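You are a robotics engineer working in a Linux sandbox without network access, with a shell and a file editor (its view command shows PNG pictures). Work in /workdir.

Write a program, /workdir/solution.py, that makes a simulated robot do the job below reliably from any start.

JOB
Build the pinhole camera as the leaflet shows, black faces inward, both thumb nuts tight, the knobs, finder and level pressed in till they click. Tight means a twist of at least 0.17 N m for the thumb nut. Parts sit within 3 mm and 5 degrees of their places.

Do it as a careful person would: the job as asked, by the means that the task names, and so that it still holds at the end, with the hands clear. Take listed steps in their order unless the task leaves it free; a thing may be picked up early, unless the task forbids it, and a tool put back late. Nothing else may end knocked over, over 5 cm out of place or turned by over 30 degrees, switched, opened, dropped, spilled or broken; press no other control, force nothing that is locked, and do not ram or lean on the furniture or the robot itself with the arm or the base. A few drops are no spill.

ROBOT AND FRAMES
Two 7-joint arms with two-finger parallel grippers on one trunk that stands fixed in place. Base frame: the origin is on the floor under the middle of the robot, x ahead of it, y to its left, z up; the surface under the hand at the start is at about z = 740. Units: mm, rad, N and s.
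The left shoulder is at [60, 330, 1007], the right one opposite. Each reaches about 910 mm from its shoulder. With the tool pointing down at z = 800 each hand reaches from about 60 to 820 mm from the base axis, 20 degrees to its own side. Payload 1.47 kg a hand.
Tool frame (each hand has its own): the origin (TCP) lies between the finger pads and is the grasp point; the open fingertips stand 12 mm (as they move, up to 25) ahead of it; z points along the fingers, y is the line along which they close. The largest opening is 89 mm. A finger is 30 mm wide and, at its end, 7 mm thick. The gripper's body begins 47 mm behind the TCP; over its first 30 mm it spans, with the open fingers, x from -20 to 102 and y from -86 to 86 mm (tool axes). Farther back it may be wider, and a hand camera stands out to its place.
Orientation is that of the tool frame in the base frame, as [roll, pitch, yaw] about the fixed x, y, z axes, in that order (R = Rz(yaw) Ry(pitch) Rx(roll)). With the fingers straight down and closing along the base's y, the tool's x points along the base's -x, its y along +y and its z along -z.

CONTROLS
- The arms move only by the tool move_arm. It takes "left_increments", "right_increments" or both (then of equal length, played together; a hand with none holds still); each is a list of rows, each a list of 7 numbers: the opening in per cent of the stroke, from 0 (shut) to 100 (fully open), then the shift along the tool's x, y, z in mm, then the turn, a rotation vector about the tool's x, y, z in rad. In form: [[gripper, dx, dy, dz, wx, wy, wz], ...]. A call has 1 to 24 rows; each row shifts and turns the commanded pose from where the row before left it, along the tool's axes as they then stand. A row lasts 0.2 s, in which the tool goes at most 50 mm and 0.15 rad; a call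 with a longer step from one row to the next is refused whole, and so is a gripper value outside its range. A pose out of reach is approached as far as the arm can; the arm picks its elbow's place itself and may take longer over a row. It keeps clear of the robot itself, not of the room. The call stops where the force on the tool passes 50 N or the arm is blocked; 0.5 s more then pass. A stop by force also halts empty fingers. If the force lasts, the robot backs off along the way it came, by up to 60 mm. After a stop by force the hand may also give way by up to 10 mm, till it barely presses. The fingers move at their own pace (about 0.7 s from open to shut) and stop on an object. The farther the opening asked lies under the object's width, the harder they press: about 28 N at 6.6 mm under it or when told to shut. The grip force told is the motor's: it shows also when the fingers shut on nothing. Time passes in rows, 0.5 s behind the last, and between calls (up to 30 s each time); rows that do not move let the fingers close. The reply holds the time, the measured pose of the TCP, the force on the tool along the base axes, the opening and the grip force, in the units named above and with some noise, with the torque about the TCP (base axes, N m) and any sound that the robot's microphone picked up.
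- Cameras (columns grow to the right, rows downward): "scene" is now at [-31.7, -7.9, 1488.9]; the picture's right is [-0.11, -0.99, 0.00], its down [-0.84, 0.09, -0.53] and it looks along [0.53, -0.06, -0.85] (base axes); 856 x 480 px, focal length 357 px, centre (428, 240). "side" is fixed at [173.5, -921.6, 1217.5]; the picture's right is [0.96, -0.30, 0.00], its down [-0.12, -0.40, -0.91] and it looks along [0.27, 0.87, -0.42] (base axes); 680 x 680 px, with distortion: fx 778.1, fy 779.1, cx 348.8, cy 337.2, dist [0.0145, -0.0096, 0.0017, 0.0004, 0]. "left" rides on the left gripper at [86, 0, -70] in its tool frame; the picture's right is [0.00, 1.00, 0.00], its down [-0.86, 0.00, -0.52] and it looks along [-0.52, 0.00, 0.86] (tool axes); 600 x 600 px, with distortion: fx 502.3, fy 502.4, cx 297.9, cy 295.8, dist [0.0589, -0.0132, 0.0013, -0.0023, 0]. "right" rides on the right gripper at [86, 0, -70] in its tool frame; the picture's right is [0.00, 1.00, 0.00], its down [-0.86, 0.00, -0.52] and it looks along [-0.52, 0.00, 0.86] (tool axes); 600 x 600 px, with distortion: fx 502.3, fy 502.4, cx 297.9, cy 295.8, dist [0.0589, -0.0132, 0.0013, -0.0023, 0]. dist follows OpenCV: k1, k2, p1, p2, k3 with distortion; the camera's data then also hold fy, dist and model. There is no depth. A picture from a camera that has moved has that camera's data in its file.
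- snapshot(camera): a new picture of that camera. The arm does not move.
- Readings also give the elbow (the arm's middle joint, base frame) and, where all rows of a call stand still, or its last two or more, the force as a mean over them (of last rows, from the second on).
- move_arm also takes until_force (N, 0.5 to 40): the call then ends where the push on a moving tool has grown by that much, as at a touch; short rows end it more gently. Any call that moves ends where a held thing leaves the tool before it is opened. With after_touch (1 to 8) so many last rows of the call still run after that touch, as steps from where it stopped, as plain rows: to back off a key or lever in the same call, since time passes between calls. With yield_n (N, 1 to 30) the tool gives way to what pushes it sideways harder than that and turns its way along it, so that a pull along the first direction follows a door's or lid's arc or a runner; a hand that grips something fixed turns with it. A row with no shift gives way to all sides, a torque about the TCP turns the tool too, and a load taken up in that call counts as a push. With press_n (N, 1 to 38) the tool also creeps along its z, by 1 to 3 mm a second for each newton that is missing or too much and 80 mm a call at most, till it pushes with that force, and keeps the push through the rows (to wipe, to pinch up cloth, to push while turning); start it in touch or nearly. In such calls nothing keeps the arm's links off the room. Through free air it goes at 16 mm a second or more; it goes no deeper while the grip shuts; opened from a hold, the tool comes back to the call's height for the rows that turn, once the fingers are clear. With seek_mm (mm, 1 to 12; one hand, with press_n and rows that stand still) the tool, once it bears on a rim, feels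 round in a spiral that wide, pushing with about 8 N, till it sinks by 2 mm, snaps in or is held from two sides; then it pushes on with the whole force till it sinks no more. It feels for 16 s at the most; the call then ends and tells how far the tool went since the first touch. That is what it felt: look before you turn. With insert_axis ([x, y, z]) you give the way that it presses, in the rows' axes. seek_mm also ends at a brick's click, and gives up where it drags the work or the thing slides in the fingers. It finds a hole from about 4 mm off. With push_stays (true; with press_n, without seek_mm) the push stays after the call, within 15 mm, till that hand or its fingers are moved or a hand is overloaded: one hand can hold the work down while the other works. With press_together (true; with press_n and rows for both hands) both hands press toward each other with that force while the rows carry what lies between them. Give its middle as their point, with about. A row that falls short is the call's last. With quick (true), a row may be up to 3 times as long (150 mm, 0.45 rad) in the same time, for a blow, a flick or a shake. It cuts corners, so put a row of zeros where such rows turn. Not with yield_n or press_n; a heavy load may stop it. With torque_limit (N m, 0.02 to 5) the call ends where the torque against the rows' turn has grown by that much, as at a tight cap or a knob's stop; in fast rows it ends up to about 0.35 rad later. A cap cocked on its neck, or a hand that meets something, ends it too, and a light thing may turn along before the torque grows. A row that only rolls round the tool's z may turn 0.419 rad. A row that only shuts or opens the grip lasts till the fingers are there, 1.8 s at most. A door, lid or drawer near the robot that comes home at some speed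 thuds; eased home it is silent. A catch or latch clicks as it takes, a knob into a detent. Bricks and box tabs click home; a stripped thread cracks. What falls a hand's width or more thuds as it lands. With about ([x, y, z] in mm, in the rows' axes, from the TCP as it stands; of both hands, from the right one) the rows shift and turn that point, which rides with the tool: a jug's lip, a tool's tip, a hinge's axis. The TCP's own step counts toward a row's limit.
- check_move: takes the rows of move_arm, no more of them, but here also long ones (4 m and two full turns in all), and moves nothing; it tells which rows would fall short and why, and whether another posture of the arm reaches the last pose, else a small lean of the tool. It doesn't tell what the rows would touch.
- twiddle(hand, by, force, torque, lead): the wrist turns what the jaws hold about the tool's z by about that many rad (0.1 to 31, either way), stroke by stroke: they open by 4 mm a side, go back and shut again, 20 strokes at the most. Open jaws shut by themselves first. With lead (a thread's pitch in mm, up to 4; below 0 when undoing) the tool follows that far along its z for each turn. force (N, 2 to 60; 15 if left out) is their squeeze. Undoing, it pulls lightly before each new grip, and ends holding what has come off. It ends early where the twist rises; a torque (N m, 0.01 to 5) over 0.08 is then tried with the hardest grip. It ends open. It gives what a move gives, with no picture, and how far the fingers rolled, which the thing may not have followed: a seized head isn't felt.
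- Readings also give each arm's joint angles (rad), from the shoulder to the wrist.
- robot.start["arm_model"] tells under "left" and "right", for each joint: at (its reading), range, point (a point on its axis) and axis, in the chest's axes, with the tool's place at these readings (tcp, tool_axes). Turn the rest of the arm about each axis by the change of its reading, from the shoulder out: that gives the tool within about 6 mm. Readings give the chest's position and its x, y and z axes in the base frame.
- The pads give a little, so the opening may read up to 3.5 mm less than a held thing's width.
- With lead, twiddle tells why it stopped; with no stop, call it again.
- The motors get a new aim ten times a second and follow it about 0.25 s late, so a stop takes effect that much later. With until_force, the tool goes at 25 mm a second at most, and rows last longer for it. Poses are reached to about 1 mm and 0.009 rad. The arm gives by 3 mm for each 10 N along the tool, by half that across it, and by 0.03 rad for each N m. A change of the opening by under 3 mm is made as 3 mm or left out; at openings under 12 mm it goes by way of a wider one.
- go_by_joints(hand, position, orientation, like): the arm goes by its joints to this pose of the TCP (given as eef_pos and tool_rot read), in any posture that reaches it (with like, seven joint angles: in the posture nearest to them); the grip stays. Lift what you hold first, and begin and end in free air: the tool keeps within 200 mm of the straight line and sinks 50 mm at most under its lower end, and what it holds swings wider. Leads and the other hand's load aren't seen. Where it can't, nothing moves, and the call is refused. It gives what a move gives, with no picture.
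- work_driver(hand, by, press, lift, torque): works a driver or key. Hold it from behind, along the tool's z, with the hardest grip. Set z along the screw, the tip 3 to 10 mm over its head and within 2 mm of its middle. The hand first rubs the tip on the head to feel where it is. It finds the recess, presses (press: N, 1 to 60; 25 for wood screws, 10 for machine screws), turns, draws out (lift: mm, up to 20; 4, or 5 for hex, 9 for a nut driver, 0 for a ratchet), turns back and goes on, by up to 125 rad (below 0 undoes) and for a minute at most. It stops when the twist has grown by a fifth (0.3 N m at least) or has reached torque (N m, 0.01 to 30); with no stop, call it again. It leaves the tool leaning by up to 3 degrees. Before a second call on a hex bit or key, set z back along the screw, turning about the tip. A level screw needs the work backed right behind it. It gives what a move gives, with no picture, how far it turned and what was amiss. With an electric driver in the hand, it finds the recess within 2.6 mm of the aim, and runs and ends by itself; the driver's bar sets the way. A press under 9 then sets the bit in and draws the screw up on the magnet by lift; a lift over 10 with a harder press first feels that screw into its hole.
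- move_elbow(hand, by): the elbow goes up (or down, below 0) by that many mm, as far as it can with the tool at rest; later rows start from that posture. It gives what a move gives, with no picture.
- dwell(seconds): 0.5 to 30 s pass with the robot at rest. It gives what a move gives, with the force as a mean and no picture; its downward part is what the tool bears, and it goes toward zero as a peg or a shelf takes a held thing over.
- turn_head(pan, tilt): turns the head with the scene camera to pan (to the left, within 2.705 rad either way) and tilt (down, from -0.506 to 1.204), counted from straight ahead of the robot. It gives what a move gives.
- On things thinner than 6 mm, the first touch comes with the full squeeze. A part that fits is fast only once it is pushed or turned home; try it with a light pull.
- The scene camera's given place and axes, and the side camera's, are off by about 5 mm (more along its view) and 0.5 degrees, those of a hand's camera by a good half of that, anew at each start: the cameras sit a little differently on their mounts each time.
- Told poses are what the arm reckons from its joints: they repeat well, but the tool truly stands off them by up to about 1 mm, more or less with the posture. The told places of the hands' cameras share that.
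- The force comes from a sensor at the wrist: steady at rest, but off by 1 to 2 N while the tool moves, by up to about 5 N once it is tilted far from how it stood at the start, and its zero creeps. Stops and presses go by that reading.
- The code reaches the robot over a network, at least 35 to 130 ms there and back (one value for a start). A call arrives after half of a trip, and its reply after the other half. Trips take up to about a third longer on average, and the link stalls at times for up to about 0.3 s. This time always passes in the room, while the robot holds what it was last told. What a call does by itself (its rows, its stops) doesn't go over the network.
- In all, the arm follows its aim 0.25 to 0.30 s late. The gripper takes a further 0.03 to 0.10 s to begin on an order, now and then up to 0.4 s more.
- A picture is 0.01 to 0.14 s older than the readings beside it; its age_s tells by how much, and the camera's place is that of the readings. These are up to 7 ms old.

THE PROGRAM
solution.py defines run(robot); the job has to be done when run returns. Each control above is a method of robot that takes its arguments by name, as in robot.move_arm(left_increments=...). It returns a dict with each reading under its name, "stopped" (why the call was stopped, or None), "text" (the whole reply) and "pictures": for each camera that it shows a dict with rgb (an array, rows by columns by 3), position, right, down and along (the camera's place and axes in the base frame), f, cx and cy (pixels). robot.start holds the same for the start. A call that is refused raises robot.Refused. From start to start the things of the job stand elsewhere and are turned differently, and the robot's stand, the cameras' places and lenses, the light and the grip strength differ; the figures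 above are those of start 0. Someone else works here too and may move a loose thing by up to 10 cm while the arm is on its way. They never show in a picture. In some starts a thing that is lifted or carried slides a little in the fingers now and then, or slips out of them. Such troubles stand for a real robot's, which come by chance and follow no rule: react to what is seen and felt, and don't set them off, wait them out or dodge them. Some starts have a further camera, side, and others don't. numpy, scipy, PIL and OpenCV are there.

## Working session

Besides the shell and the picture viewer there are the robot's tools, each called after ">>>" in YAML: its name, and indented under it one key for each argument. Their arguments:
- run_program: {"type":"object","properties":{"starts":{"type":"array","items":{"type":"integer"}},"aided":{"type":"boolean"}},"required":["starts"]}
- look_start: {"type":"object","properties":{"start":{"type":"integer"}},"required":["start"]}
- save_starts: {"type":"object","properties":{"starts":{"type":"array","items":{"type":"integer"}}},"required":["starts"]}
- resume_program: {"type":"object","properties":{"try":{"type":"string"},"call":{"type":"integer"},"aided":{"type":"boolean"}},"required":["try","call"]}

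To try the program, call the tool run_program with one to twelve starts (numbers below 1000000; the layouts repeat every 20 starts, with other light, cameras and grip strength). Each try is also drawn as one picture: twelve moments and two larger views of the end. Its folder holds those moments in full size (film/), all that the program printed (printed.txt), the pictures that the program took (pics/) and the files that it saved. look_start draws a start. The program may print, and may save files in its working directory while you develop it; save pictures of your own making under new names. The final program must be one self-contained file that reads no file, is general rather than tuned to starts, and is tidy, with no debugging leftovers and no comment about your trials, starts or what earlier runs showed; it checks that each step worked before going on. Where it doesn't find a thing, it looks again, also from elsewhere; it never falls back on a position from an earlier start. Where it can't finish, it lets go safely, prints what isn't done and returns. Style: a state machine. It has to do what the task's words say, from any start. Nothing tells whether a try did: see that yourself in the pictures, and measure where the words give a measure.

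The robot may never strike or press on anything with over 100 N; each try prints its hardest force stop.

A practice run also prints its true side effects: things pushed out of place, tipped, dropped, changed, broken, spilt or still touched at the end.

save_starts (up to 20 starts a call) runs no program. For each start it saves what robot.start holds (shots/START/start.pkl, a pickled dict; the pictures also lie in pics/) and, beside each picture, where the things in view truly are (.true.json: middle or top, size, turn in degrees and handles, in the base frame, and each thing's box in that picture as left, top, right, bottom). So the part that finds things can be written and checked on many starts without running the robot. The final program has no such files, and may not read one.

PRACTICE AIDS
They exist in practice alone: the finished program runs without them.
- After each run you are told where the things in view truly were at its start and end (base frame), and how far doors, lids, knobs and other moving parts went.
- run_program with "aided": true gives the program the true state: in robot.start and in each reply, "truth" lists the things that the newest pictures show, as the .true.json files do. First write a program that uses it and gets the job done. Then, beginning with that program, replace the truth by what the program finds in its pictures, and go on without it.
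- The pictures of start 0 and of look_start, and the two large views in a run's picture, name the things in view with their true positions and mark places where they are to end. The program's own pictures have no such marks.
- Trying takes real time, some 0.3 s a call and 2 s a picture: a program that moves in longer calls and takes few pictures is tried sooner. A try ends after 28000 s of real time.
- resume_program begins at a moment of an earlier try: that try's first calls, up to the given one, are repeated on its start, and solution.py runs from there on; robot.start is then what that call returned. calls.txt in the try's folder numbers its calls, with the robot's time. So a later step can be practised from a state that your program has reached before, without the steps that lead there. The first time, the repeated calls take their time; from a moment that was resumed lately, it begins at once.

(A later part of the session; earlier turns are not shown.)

```bash
cd /workdir; for d in runs/042*; do stat -c '%w %y %n' $d | cut -c12-19,48-56,72-; done; ls runs/042_start137 runs/042_start137/pics | head -30; ls runs/042_start137/pics | wc -l
```

```text
04:15:5505:00:36. runs/042_start131
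04:15:5505:23:18. runs/042_start132
04:15:5504:53:30. runs/042_start133
04:16:3704:59:48. runs/042_start134
04:17:1804:57:19. runs/042_start135
04:17:1904:59:33. runs/042_start136
04:15:5305:04:10. runs/042_start137
04:16:3304:42:09. runs/042_start138
04:17:1604:56:37. runs/042_start139
04:16:3304:55:50. runs/042_start140
04:16:3604:55:15. runs/042_start141
04:17:1604:58:59. runs/042_start142
runs/042_start137:
calls.txt
film
film.png
pics
printed.txt
solution.py

runs/042_start137/pics:
000_left.json
000_left.png
000_right.json
000_right.png
000_scene.json
000_scene.png
000_side.json
000_side.png
005_right.json
005_right.png
010_left.json
010_left.png
013_right.json
013_right.png
019_left.json
019_left.png
023_scene.json
023_scene.png
027_left.json
027_left.png
031_left.json
288
```

View /workdir/runs/042_start138/film.png

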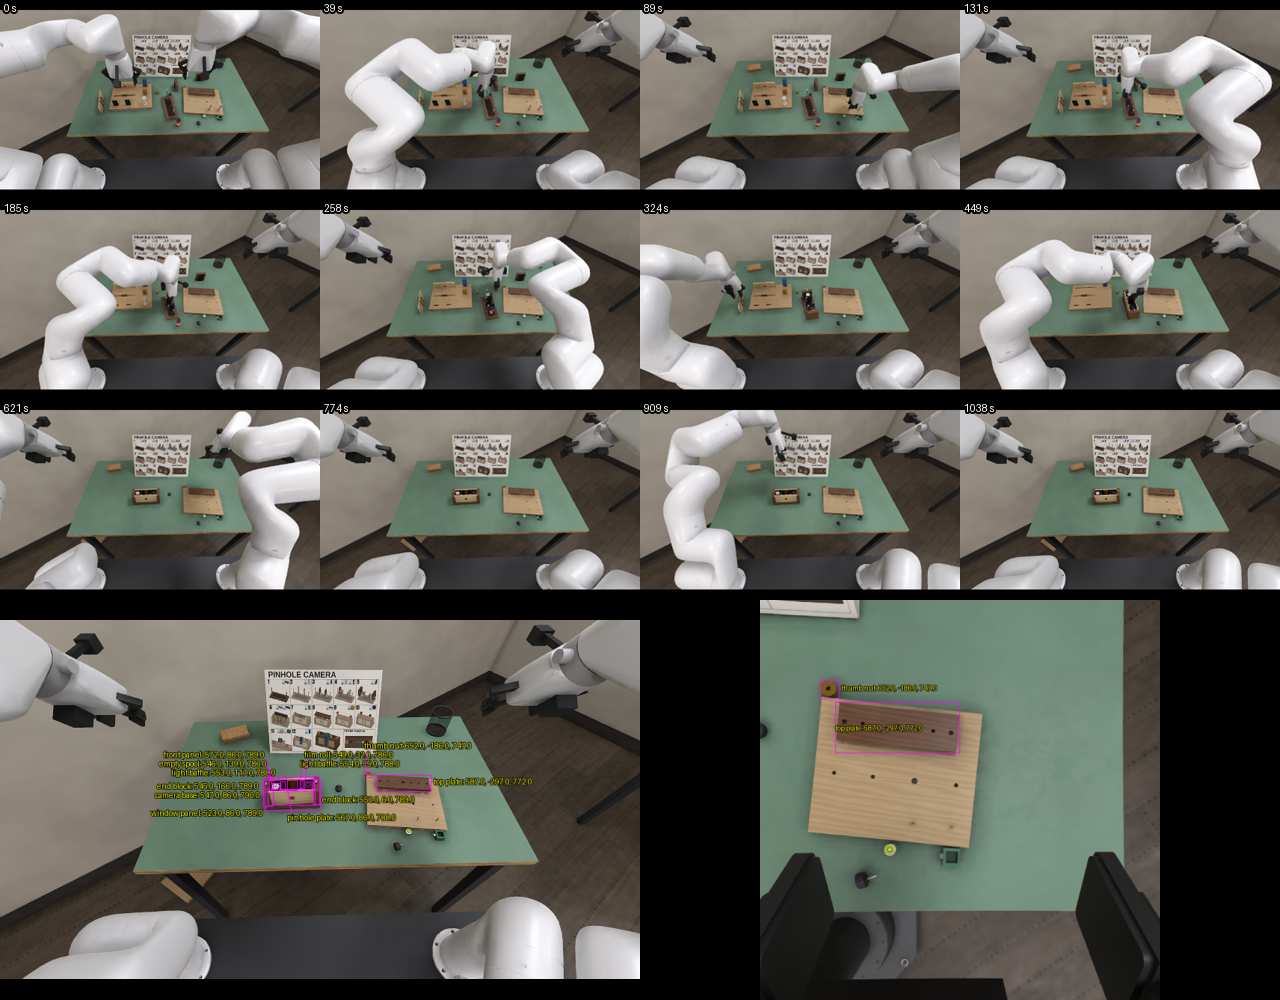

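View /workdir/runs/042_start137/film.png

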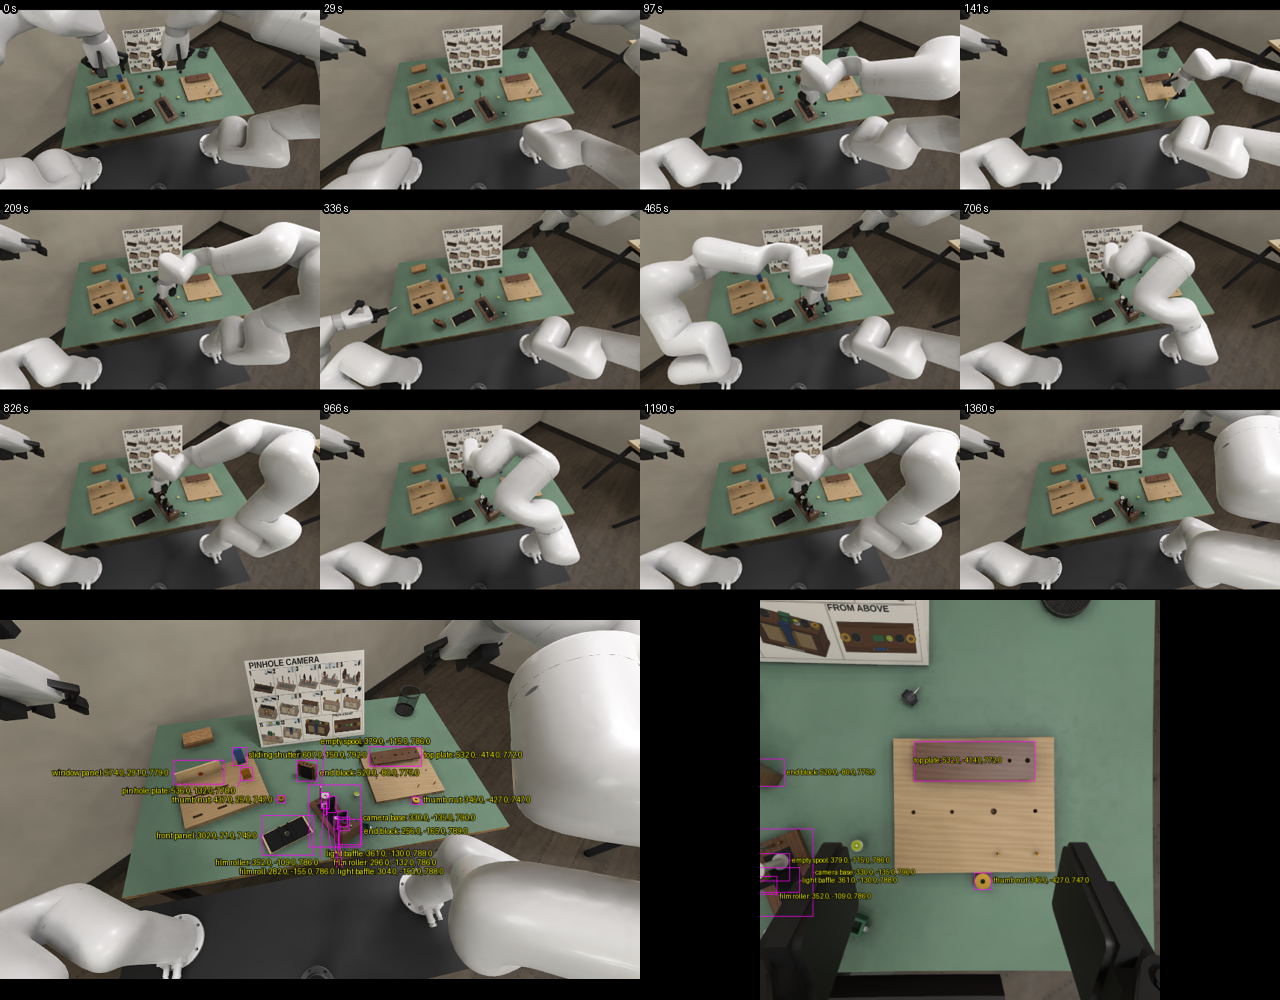

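```bash
cd /workdir/runs; awk '{print}' 042_start138/calls.txt | sed -n '375,450p' | cut -c1-170; ls 042_start138/pics | grep png | awk -F_ '$1>370 && $1<470' | tr '\n' ' '; grep -n "def lower" -A62 /workdir/dev/p11_job.py | grep -v '#D' | cut -d- -f2-
```

```text
375 457.9 s move_arm
376 458.9 s move_arm
377 459.8 s move_arm
378 461.4 s move_arm
379 462.4 s move_arm
380 463.4 s move_arm
381 464.4 s move_arm
382 466.0 s move_arm
383 466.9 s move_arm
384 467.9 s move_arm
385 468.9 s move_arm
386 470.5 s move_arm
387 471.5 s move_arm
388 471.6 s snapshot
389 473.1 s move_arm
390 474.1 s move_arm
391 475.8 s move_arm
392 476.8 s move_arm
393 478.6 s move_arm
394 479.6 s move_arm
395 481.3 s move_arm
396 482.3 s move_arm
397 484.0 s move_arm
398 485.0 s move_arm
399 485.1 s check_move
400 489.4 s move_arm
401 489.5 s check_move
402 491.3 s move_arm
403 491.4 s check_move
404 494.8 s move_arm
405 495.8 s move_arm
406 496.7 s move_arm
407 497.9 s move_arm
408 498.9 s move_arm
409 499.0 s check_move
410 504.0 s move_arm
411 504.0 s snapshot
412 506.6 s check_move
413 508.6 s move_arm
414 508.7 s snapshot
415 509.2 s check_move
416 511.9 s move_arm
417 512.0 s snapshot
418 514.2 s check_move
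419 516.9 s move_arm
420 517.0 s snapshot
421 517.1 s check_move
422 521.1 s move_arm
423 521.2 s snapshot
424 521.3 s check_move
425 523.7 s move_arm
426 523.7 s snapshot
427 524.3 s check_move
428 527.9 s move_arm
429 528.0 s snapshot
430 529.5 s check_move
431 532.7 s move_arm
432 532.8 s check_move
433 535.1 s move_arm
434 535.2 s snapshot
435 535.4 s check_move
436 537.8 s move_arm
437 537.8 s check_move
438 540.6 s move_arm
439 540.6 s snapshot
440 541.5 s check_move
441 544.3 s move_arm
442 544.3 s check_move
443 546.3 s move_arm
444 546.4 s snapshot
445 546.5 s check_move
446 549.3 s move_arm
447 549.3 s snapshot
448 555.2 s move_arm
449 555.4 s check_move
450 558.9 s move_arm
373_left.png 376_left.png 380_left.png 384_left.png 389_left.png 406_left.png 427_left.png 452_left.png 455_left.png 458_left.png 461_left.png 464_left.png 467_left.png 342:    def lower(self, end, force=6):
        """Lowers the part to a height over its place, slowly where it meets something."""
        arm, path = self.arm, []
        start = height = self.height()
        while height > end:
            slow = any(-2 < height - mark < 5 for mark in (*self.kind.entry, 0))
            height = max(height - (1.4 if slow else 4), end)
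            path.append(raised(arm.aim, height - start))
        if path:
            arm.follow(path, until_force=force)
        return self.height()

    def insert(self):
        early = self.plan.place.early
        height = self.lower(early or -2)
        if self.kind.name == "thumb nut":
            return self.unjam if height > NUT_START else self.start_thread
        if self.kind.name in CLICKS:
            return self.unjam if height > self.kind.entry[0] - 2.4 else self.release
        return self.unjam if height > max(early + 1.2, 4) else self.release

    def unjam(self):
        """Lifts a part that has met a rim and tries again, with a new look or a little aside."""
        arm, height = self.arm, self.height()
        if len(self.tried) == TRIES:
            raise Trouble(f"the {self.kind.name} sticks {height:.1f} mm over its seat")
        mark = min(self.kind.entry, key=lambda mark: abs(mark - height))
        if abs(mark - height) > 5 and (self.tried or self.kind.name == "top plate"):
            return self.draw_out
        if 1.5 < abs(mark - height) < 5:
            arm.load, height = (arm.load[0], inv(arm.T) @ raised(arm.T @ arm.load[1], mark - height)), mark
        touched = arm.T
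        arm.follow([raised(arm.aim, 3)], rest=1)
        if len(self.tried) % 4 == 0:
            self.sight(height > self.kind.entry[0] - 3)
        self.tried.append(self.offset() + self.sideways() @ (apply(touched, self.foot()) - apply(arm.T, self.foot())))
        aside = next_aim(self.tried)
        arm.settle(pose(aside @ self.sideways()) @ self.over_target(height + 3), self.foot())
        return self.insert

    def draw_out(self):
        """Draws out a part that sticks half way, and may have tilted in the fingers, for a new start."""
        arm = self.arm
        self.restarts += 1
        if self.restarts % 4 == 0:
            raise Trouble(f"the {self.kind.name} sticks half way")
        arm.follow([raised(arm.aim, self.kind.entry[0] + 12 - self.height())], stride=6)
        return self.carry

    def let_go(self):
        arm = self.arm
        arm.load = None
        arm.set_gap(self.plan.place.gap)
        arm.follow(backed(arm.aim, 30), stride=10)
        arm.grip = max(arm.grip, 60)
        arm.follow([raised(arm.aim, 25)], rest=1)

    def release(self):
        arm = self.arm
        self.plan.place.tool = arm.T
        self.let_go()
```

```bash
cd /workdir/dev; grep -n "def unjam" -A50 p11_job.py | grep -v '#D' | cut -d- -f2-; grep -n "def recover" -A32 p11_job.py | grep -v '#D' | cut -d- -f2-;  ls ../runs/042_start137/pics | grep png | awk -F_ '$1>960' | tr '\n' ' '
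```

```text
364:    def unjam(self):
        """Lifts a part that has met a rim and tries again, with a new look or a little aside."""
        arm, height = self.arm, self.height()
        if len(self.tried) == TRIES:
            raise Trouble(f"the {self.kind.name} sticks {height:.1f} mm over its seat")
        mark = min(self.kind.entry, key=lambda mark: abs(mark - height))
        if abs(mark - height) > 5 and (self.tried or self.kind.name == "top plate"):
            return self.draw_out
        if 1.5 < abs(mark - height) < 5:
            arm.load, height = (arm.load[0], inv(arm.T) @ raised(arm.T @ arm.load[1], mark - height)), mark
        touched = arm.T
        arm.follow([raised(arm.aim, 3)], rest=1)
        if len(self.tried) % 4 == 0:
            self.sight(height > self.kind.entry[0] - 3)
        self.tried.append(self.offset() + self.sideways() @ (apply(touched, self.foot()) - apply(arm.T, self.foot())))
        aside = next_aim(self.tried)
        arm.settle(pose(aside @ self.sideways()) @ self.over_target(height + 3), self.foot())
        return self.insert

    def draw_out(self):
        """Draws out a part that sticks half way, and may have tilted in the fingers, for a new start."""
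        arm = self.arm
        self.restarts += 1
        if self.restarts % 4 == 0:
            raise Trouble(f"the {self.kind.name} sticks half way")
        arm.follow([raised(arm.aim, self.kind.entry[0] + 12 - self.height())], stride=6)
        return self.carry

    def let_go(self):
        arm = self.arm
        arm.load = None
        arm.set_gap(self.plan.place.gap)
        arm.follow(backed(arm.aim, 30), stride=10)
        arm.grip = max(arm.grip, 60)
        arm.follow([raised(arm.aim, 25)], rest=1)

    def release(self):
        arm = self.arm
        self.plan.place.tool = arm.T
        self.let_go()
        self.presses = 0
        return self.press if self.kind.name in CLICKS else self.verify

    # Fastening and checking it

    def spin(self, wrist, **options):
        """Turns the part in the fingers about its own axis till the wrist stands at an angle."""
        arm, start = self.arm, self.arm.aim
        axis = pose(apply(start, self.foot()))
        angles = np.linspace(0, arm.chain.sense * arm.q[6] - wrist, 19)
533:    def recover(self):
        """Frees the hands and takes the step up anew, or gives up."""
        if self.plan and self.bench.missing(self.kind.name) > 0 and self.last_seen is None:
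            self.last_seen = self.arm.T[:3, 3]
        for arm in self.arms:
            if arm.load:
                self.put_down(arm)
            elif not arm.parked:
                self.withdraw(arm)
        if self.troubles >= PATIENCE:
            return self.finish
        return self.choose if self.surveyed else self.survey

    def put_down(self, arm):
        """Sets the part in the fingers on a free spot of the table, or else where it was taken.
        A baffle's ends look alike: one that hasn't gone on its pins is taken to be upside down."""
        kind, plan = self.kind, self.plan
        arm.follow([cleared(arm.aim, arm.balls(), self.obstacles())], stride=10)
        stops = [stages(kind, rests, self.bench, self.bench.solids()).best(arm, plan.grasp)[1]
                 for rests in (rests_from(kind, plan.pick.part), kind.rests)]
        home = plan.pick if plan.pick.part[2, 3] < TABLE + 130 else None
        with contextlib.suppress(Trouble):
            for plan.place in filter(None, (stops[0], home, stops[1])):
                self.target = plan.place.part
                if self.travel(arm, self.over_target(25)):
                    break
        self.last_seen = arm.T[:3, 3]
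        if arm.load and self.lower(-5, 3) < 5 and norm(self.offset()) < 10:
            upended = kind.name == "baffle" and len(self.tried) == TRIES
            self.bench.things.append(Thing(kind, kind.upended(self.target) if upended else self.target))
            self.last_seen, self.tried = None, []
        self.let_go()

1007_right.png 1031_right.png 1059_right.png 1064_right.png 1074_right.png 1077_right.png 1085_right.png 1100_right.png 1118_right.png 969_right.png 974_right.png 981_right.png 984_right.png 991_right.png 
```

```bash
cd /workdir/runs; cat > /tmp/m.py <<'E'
import sys,glob,re
from PIL import Image, ImageDraw
def sheet(run,lo,hi,out,cols=5,size=380,n=15):
    fs=[f for f in sorted(glob.glob(f'/workdir/runs/{run}/pics/*.png'),key=lambda f:int(f.split('/')[-1].split('_')[0])) if lo<=int(f.split('/')[-1].split('_')[0])<=hi][:n]
    im=Image.new('RGB',(cols*size,((len(fs)+cols-1)//cols)*size))
    for i,f in enumerate(fs):
        p=Image.open(f).convert('RGB'); p.thumbnail((size,size)); ImageDraw.Draw(p).text((4,4),f.split('/')[-1],fill='yellow')
        im.paste(p,((i%cols)*size,(i//cols)*size))
    im.save(out)
if __name__=='__main__':
    sheet(sys.argv[1],int(sys.argv[2]),int(sys.argv[3]),sys.argv[4],n=int(sys.argv[5]) if len(sys.argv)>5 else 15)
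E
python /tmp/m.py 042_start138 335 430 /workdir/v/a.png; python /tmp/m.py 042_start137 960 1090 /workdir/v/b.png; sed -n '335,375p' 042_start138/calls.txt | tr '\n' ';'; cat 042_start138/pics/389_left.json | head -c 600
```

```text
335 411.9 s move_arm;336 412.0 s snapshot;337 412.2 s check_move;338 413.6 s move_arm;339 413.6 s snapshot;340 415.1 s move_arm;341 416.4 s move_arm;342 417.5 s move_arm;343 417.6 s snapshot;344 420.2 s move_arm;345 421.2 s move_arm;346 422.1 s move_arm;347 422.2 s snapshot;348 425.4 s move_arm;349 427.6 s move_arm;350 428.5 s move_arm;351 428.6 s snapshot;352 431.4 s move_arm;353 433.3 s move_arm;354 434.3 s move_arm;355 436.0 s move_arm;356 437.0 s move_arm;357 438.0 s move_arm;358 439.0 s move_arm;359 440.0 s move_arm;360 441.8 s move_arm;361 442.8 s move_arm;362 443.8 s move_arm;363 444.7 s move_arm;364 445.7 s move_arm;365 447.6 s move_arm;366 448.5 s move_arm;367 448.6 s snapshot;368 450.2 s move_arm;369 451.2 s move_arm;370 452.2 s move_arm;371 453.1 s move_arm;372 454.9 s move_arm;373 455.9 s move_arm;374 456.9 s move_arm;375 457.9 s move_arm;{"position": [543.1, -80.0, 979.3], "right": [0.1733, -0.9848, -0.0069], "down": [-0.9122, -0.1633, 0.3758], "along": [-0.3712, -0.0589, -0.9267], "f": 502.3, "cx": 297.9, "cy": 295.8, "fy": 502.4, "dist": [0.0589, -0.0132, 0.0013, -0.0023, 0], "model": "radial", "age_s": 0.029}
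```

View /workdir/v/a.png

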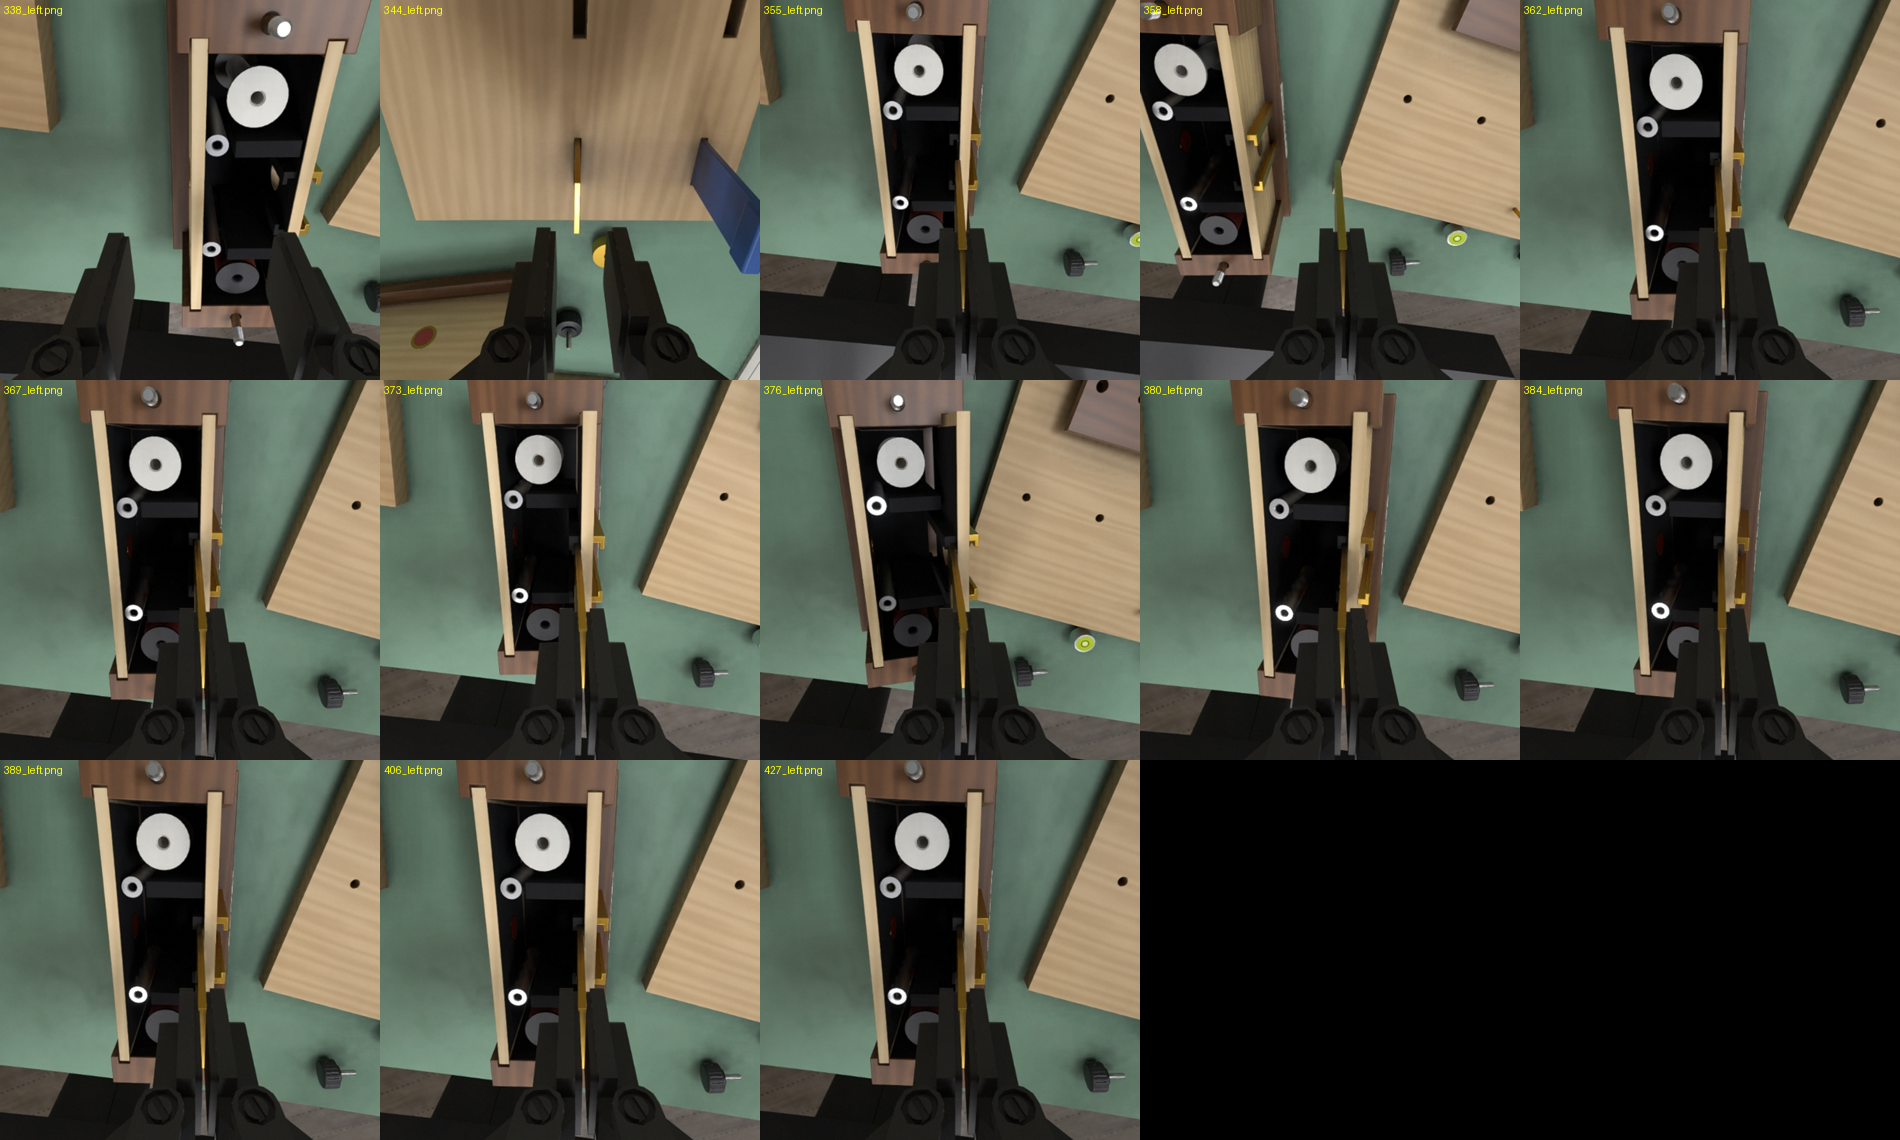

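View /workdir/v/b.png

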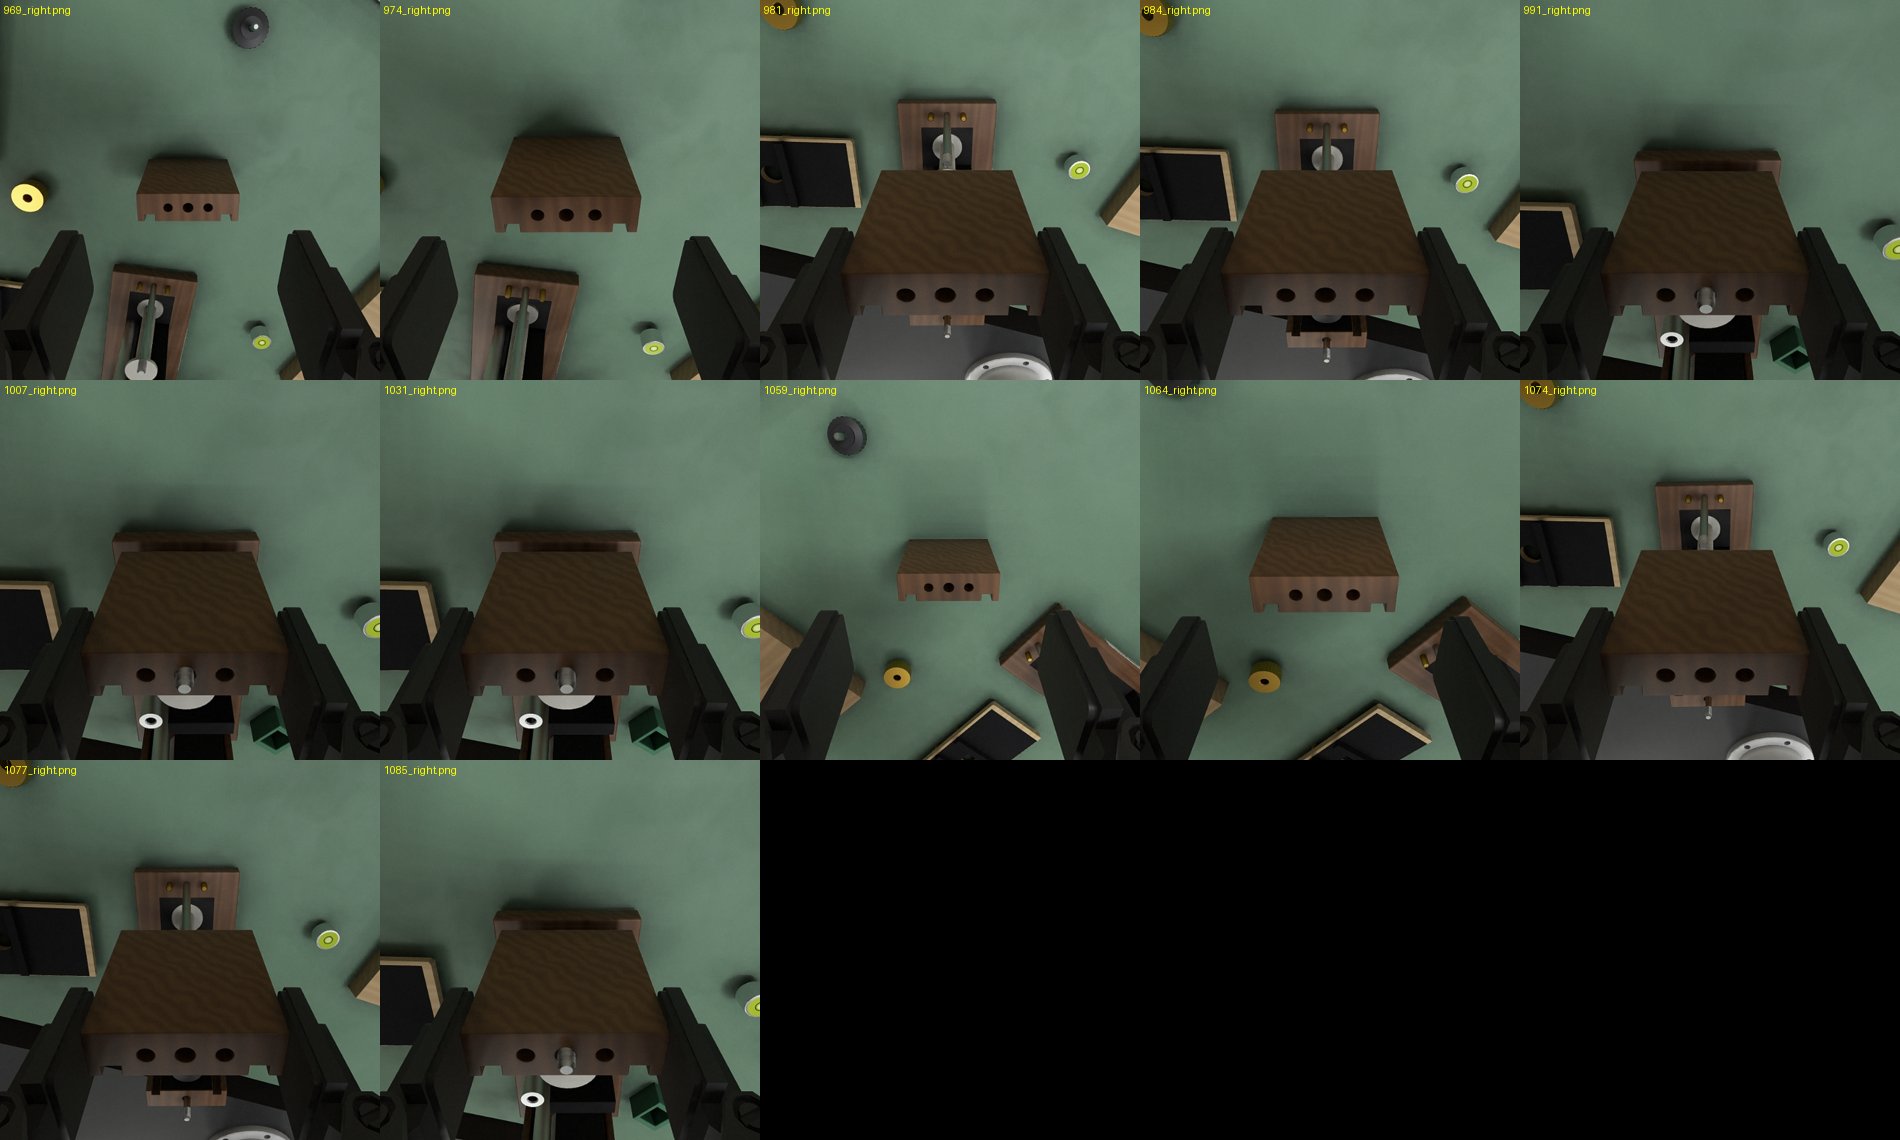

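```bash
cd /workdir/dev; python /tmp/m.py 042_start138 428 480 /workdir/v/a.png 5; grep -n "def refind" -A48 p*.py | grep -v '#D' | cut -d- -f3-; grep -n "def upended" -A8 p*.py | cut -d- -f3-; grep -n "^def end_block" -A22 p*.py | cut -d- -f3-; grep -n '"end block"\|"pinhole plate"' p*.py; grep -n "^def contest" -A50 p*.py | cut -d- -f3-; sed -n 1095,1125p ../solution.py
```

```text
p08_bench.py:215:    def refind(self, thing, views, thorough):
        """Finds a known thing again in close views; if thorough, however it lies and is turned.
        A thin plate may lean in its slot: it is then given as the fingers will set it upright."""
        kind, shape, others, view = thing.kind, thing.kind.shape, self.solids(thing), views[0]
        readings, near = [self.read(each, thing) for each in views], near_to(others, shape, thing.T)
        middle = thing.middle + nudge(shape, thing.T, readings[0], 8, 9)
        middle = view.on_level(view.project(middle), thing.middle[2])
        play = {"roll": 0.025, "spin": 0.04} if thing.slotted and kind.name in THIN else {}
        finds = [Find(kind, T, readings, others, **play) for T in (thing.T, snap(shape, thing.T, view, 10, near))]
        finds.append(Find(kind, pose(middle - thing.middle) @ thing.T, readings, others, odd=True, **play))
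        if thorough and not thing.slotted:
            finds += self.finds(kind, readings, [middle], 10, (thing,))
        best = best_of(finds)
        if thorough and kind.name in SMALL:
            centre = apply(best.T, shape.centroid)
            best = best_of([best] + [Find(kind, T, readings, others, odd)
                                     for T, odd in search_edges(kind, view, centre, self.floor(centre[:2]), near)])
        if thorough and best.support < 0.75 and not thing.slotted:
            sight = (view.eye - best.middle) / (view.eye - best.middle)[2]
            starts = [finds[-1].T] + [pose(lift * sight) @ best.T for lift in (0, 9, 18)]
            if kind.name not in SMALL:
                starts += list(search_freely(shape, readings, middle, 8))
            leaning = leaning_find(kind, starts, readings, others) or best
            best = leaning if leaning.support > best.support + 0.12 and leaning.merit > best.merit else best
        leans = best.leans
        cut = thorough and kind.name in CUT and abs(best.T[2, 2]) < 0.5
        if kind.name in PLAIN or cut:
            best.T = best.T if best.T[:3, 2] @ thing.T[:3, 2] > 0 else kind.upended(best.T)
            if cut:
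                lead = sum(cut_below(shape, best.T, each) for each in views)
                best.T, best.clear = best.T if lead > -0.2 else kind.upended(best.T), abs(lead) > 0.45
        elif thorough and (kind.spin == 1 or abs(best.T[2, 2]) < 0.9 and not kind.ends_alike):
            centre = apply(best.T, shape.centroid)
            axis = best.T[:3, np.abs(best.T[2, :3]).argmax()] if kind.spin == 1 else UP
            about = snap(shape, pose(centre, rot(math.pi * axis)) @ pose(-centre) @ best.T, view, 6, near)
            pair = sorted((best, Find(kind, about, readings, others)), key=lambda find: apart(find.T, thing.T)[1])
            best = told_apart(*pair, readings, near)
        if thorough and kind.name == "thumb nut" and abs(best.T[2, 2]) > 0.9:
            if any(boss_up(best.T, each) for each in views) != (best.T[2, 2] < 0):
                best = Find(kind, kind.upended(best.T), readings, others)
        if play:
            best.T = pose(apply(best.T, 9 * UP) - 9 * UP, rot(yaw_of(best.T) * UP))
        elif best.leans:
            best.T = self.lifted(shape, best.T)
        best.clear &= len(views) > 1 or not leans
        if thorough and not thing.slotted:
p03_parts.py:113:    def upended(self, T):
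        """A pose turned end for end."""
        return T @ shift(z=self.shape.hi[2]) @ turn(y=math.pi)


UPRIGHT, OVER = (0, 0, 0), (math.pi, 0, 0)
BACK, FACE = (-QUARTER, 0, 0), (QUARTER, 0, 0)
LEFT, RIGHT = (0, -QUARTER, 0), (0, QUARTER, 0)

p03_parts.py:160:    Kind("end block", block_shape(), "walnut", (UPRIGHT, LEFT, RIGHT, BACK, FACE), 1, False,
p03_parts.py:166:         hosts=("end block",)),
p03_parts.py:170:         (WALL,), 2, stands=(), hosts=("end block",)),
p03_parts.py:171:    Kind("pinhole plate", Shape([box(29.9, 2.4, (0, 68.7), "brass")], step=1.5), "brass",
p03_parts.py:209:       ("window panel", shift(-50, 80, 4)), ("pinhole plate", shift(95, 5, 4)),
p03_parts.py:219:       ("end block", shift(-80, 0, DECK)), ("end block", shift(80, 0, DECK) @ turn(z=math.pi)),
p03_parts.py:221:       ("pinhole plate", shift(0, -20, DECK)), ("top plate", shift(0, 0, DECK + WALL))]
p08_bench.py:3:LARGE = ("front panel", "end block", "film roll")
p08_bench.py:5:THIN = ("pinhole plate", "shutter")
p08_bench.py:6:PLAIN = ("baffle", "pinhole plate")
p08_bench.py:7:CUT = ("window panel", "pinhole plate")


def told_apart(first, second, readings, others):
    """Of two finds that look much alike, that whose own edges and colours, which the other lacks,
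    are seen. In a tie it is the first."""
    if abs(first.merit - second.merit) > 0.25:
        return best_of([first, second])
    reach, width = (3, 1.5) if first.kind.spin else (4, 7.0)
    finds, shares = (first, second), [0.0, 0.0]
    for reading in readings:
        tracks = [Track(reading.view, find.kind.shape, find.T, others, reach) for find in finds]
        for k in (0, 1) if all(len(track.P) for track in tracks) else ():
            own = np.linalg.norm(tracks[k].pixels[:, None] - tracks[1 - k].pixels, axis=2).min(1) > reach + 2
            shares[k] += (tracks[k].match(finds[k].T, width)[2][own] - 0.3).sum()
    votes = sum(reading.vote(first.kind.shape, first.T, second.T) for reading in readings)
    lead = shares[1] - shares[0] + 100 * (second.support - first.support) + votes / 25
    better = second if lead > 1.5 else first
    better.clear = abs(lead) > 4
    return better


def boss_up(T, view):
    """Whether a thumb nut that lies flat shows the shade of its boss on its upper face."""
    face = [[(r * math.cos(a), r * math.sin(a), 14 if T[2, 2] > 0 else 3.3) for r in np.arange(4, 11, 0.5)]
            for a in np.arange(48) * math.pi / 24]
    pixels = view.project(apply(T, face)).astype(np.float32)
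    tones = cv2.remap(view.rgb[..., :2].mean(2), pixels, None, cv2.INTER_LINEAR)
    tones = sum(np.roll(tones, k, 0) for k in range(7)) + 1
    banks = np.minimum(np.maximum.accumulate(tones, 1), np.maximum.accumulate(tones[:, ::-1], 1)[:, ::-1])
    return (tones / banks).min() < 0.8
```

View /workdir/v/a.png

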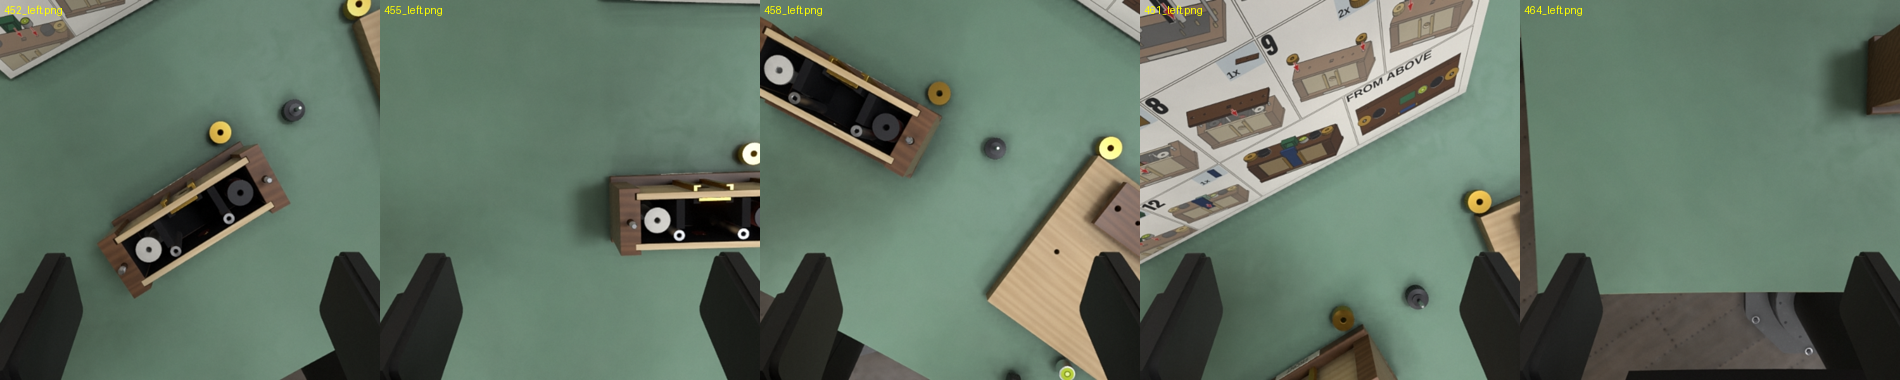

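```bash
cd /workdir/dev; grep -n "^def block_shape" -A14 p03_parts.py | cut -d- -f2-; sed -n 158,174p p03_parts.py; grep -n "self.tried = \|self.tried, \|, self.tried\|^TRIES" p*.py; cat /tmp/k1.py | head -30; grep -n "def carry" -A32 p11_job.py | grep -v '#D' | cut -d- -f2-; sed -n 262,268p p08_bench.py; cat /tmp/h1.py | head -40
```

```text
37:def block_shape():
    solids = [box((-10, 5), 65.8, (0, WALL), "walnut"), box((5, 10), 43, (0, WALL), "walnut"),
              box((10, 10.1), 42, (2, WALL - 1), "black")]
    solids += [box((5, 10), (k * 28.5, k * 32.9), (0, WALL), "walnut") for k in BOTH]
    holes = [hole(0, 0, WALL, 7), hole(0, 0, 0, 7)] + [hole(0, k * 13, 0, 6) for k in BOTH]
    return Shape(solids, holes, step=2.0)


def panel_shape(front):
    """A side panel, lined with black on its +y face; the front one has rails on both faces."""
    solids = [box(148.6, 5.8, (0, 69.7), "pine"), box(138, (2.9, 3.0), (2, 68.7), "black")]
    if not front:
        return Shape(solids, [hole(0, y, 35, 17, 1, "red") for y in (-2.9, 3.0)], step=2.0)
    for k, (way, paint) in itertools.product(BOTH, ((-1, "brass"), (1, "black"))):
        solids += [box((k * 15.5, k * 18.9), (way * 2.9, way * 7), (0, 66), paint),
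         [Jaw(1, 25, [(-1, 1, 52, 65)], [(0, 65)]), Jaw(1, 12, [(-1, 1, 2, 63)], [(0, 36)], 1.0),
          end_jaw(0, 64.8, 8)], (10,), 3),
    Kind("end block", block_shape(), "walnut", (UPRIGHT, LEFT, RIGHT, BACK, FACE), 1, False,
         (Jaw(1, 66, [(-10, 10, 0, 70)], [(0, 70), (0, 58), (0, 35), (0, 12)]),
          Jaw(0, 20, [(-21, 21, 0, 70)], [(0, 70), (0, 35), (-33, 35), (33, 35)], 1.0), end_jaw(0, 70, 10)),
         (POST - DECK, 9.5), 2),
    Kind("front panel", panel_shape(True), "pine black", (UPRIGHT, BACK, FACE), 1, False,
         (Jaw(1, 18, [(-19, -12, 0, 66), (12, 19, 0, 66)], [(0, 70)]), RAILS), (WALL,), 2, usual=3,
         hosts=("end block",)),
    Kind("window panel", panel_shape(False), "pine black", (UPRIGHT, BACK, FACE), 1, False,
         (Jaw(1, 6, [(-74, 74, 0, 70)], [(0, 70)]),
          Jaw(2, 70, [(-74, 74, -3, 3)], grid((-56, -44, 44, 56), (0,)), 1.5)),
         (WALL,), 2, stands=(), hosts=("end block",)),
    Kind("pinhole plate", Shape([box(29.9, 2.4, (0, 68.7), "brass")], step=1.5), "brass",
         (UPRIGHT, BACK, RIGHT), 2, False, slab_jaws(1, 2.5, 30, 68.7), (66,), 18, stands=(BACK,),
         hosts=("front panel",)),
    Kind("top plate", top_shape(), "walnut", (UPRIGHT, OVER), 1, False,
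p11_job.py:32:        self.tried, self.slack, self.shunned = [], [], set()
p11_job.py:96:            self.step, self.shunned, self.last_seen, self.tried = todo[0], set(), None, []
p11_job.py:338:        self.tried, self.idle, self.fast, self.rig.clicked = [], arm.force, False, False
p11_job.py:381:        note("retry", len(self.tried), "missed", self.tried[-1], "aim", aside)  #D
p11_job.py:563:            self.last_seen, self.tried = None, []
import sys; sys.path.insert(0,'/tmp')
from f1 import *
import json
from PIL import Image
def pic(p):
    d=json.load(open(p[:-4]+'.json')); d['rgb']=np.array(Image.open(p).convert('RGB')); return View(d)
def overview(run,cal=True):
    j=ck(run,0); fs=sorted(f for f in glob.glob(f'/workdir/runs/{run}/pics/*.png') if '/000_' not in f); k=next(i for i,f in enumerate(fs) if 'scene' in f)
    nominal={a.hand:a.mount for a in Rig(type('R',(),{'start':j.robot.start})()).arms}; views=[]
    for f in fs[:k]:
        v=pic(f); arm=[a for a in j.arms if a.hand in os.path.basename(f)][0]; v.tool=v.T@inv(nominal[arm.hand]); v.blinds=[(finger_shape(89),v.tool)]
        if cal: v.T=v.tool@arm.mount
        views.append(v)
    return j,views,pic(fs[k])
if __name__=='__main__':
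  for run in sys.argv[1:]:
    j,views,head=overview(run); b=j.bench; b.things=[t for t in b.things if t.kind.name in('base','leaflet','prop')]; b.clutter=[]
    rs=[b.read(v) for v in views]
    for name in ('tray','rack'):
        kind=KINDS[name]; t=time.time(); pl=seeds(kind,rs,4,b.floor); fs=b.finds(loaded(kind),rs,pl)
        print(run,name,np.round(pl)[:,:2].tolist(),'%.0fs'%(time.time()-t))
        for f in fs: print('   ',f.middle,'yaw %.0f m %.2f p %.2f s %.2f h %.2f ev %.0f inview %.2f'%(yaw_of(f.T)*57.3,f.merit,f.purity,f.support,f.halo,f.evidence,f.in_view(rs)))
        if name=='tray':
            for v in views: ims.append(overlay(v,[(f.kind.shape,f.T) for f in fs],(0,0,600,600),0.7))
  mont(ims,4,'/workdir/v/a.png')
299:    def carry(self):
        """Brings the part over its place, which may have moved meanwhile."""
        arm = self.arm
        for _ in range(4):
            if not self.travel(arm, cleared(self.over_target(0), arm.balls(), self.obstacles())):
                self.shunned.add(self.plan.sort)
                raise Trouble(f"no way to carry the {self.kind.name}")
            self.sight(True)
            if norm(self.offset()) < 20:
                return self.set_down if self.staging else self.align
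        raise Trouble("the camera isn't made out")

    def set_down(self):
        """Stands the part on the table, to be taken again in another way."""
        arm = self.arm
        arm.follow([self.over_target(self.height()), self.over_target(14)], stride=20)
        arm.settle(self.over_target(14), within=3)
        self.lower(-5, 3)
        self.thing, self.stagings = Thing(self.kind, self.target), self.stagings + 1
        self.shunned = set()
        self.let_go()
        self.bench.things.append(self.thing)
        return self.inspect

    def align(self):
        arm, hover = self.arm, self.kind.entry[0] + 4
        if self.kind.name == "thumb nut":
            self.spin(-2.4)
        arm.follow([self.over_target(self.height()), self.over_target(min(self.height(), hover + 10))], stride=20)
        arm.follow([self.over_target(hover)], rest=1, until_force=5)
        for _ in range(3):
            self.sight()
            goal = self.over_target(hover)
        self.doubt = best  #D
        if thorough and not thing.slotted:
            edges_tell = best.support > 0.55 and best.purity > 0.1
        else:
            edges_tell = best.support > (0.38 if thing.slotted else 0.55)
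        return best if edges_tell or best.merit > SURE and best.evidence > 2 else None

import sys; sys.path.insert(0,'/tmp')
from g1 import *
C={'a':('040_start115',9,59),'b':('040_start116',10,64),'c':('040_start118',16,197),'d':('040_start115',9,57)}
def prep(c):
    run,step,n=C[c]
    j=ck(run,step); b=j.bench; v,items=gv(run,n); T=items[0][1]
    th=min(b.named(j.kind.name),key=lambda t:norm(t.T[:3,3]-T[:3,3])); th.T=b.lifted(th.kind.shape,T); th.slotted=False; th.sure=True
    return j,th
if __name__=='__main__':
  for c in sys.argv[1]:
    j,th=prep(c)
    print(c,th.middle,th.T[2,:3],chain(j,th),flush=True)
    print(len(strokes_from(th,j.bench,Obstacles(j.bench.solids(th)))))
```

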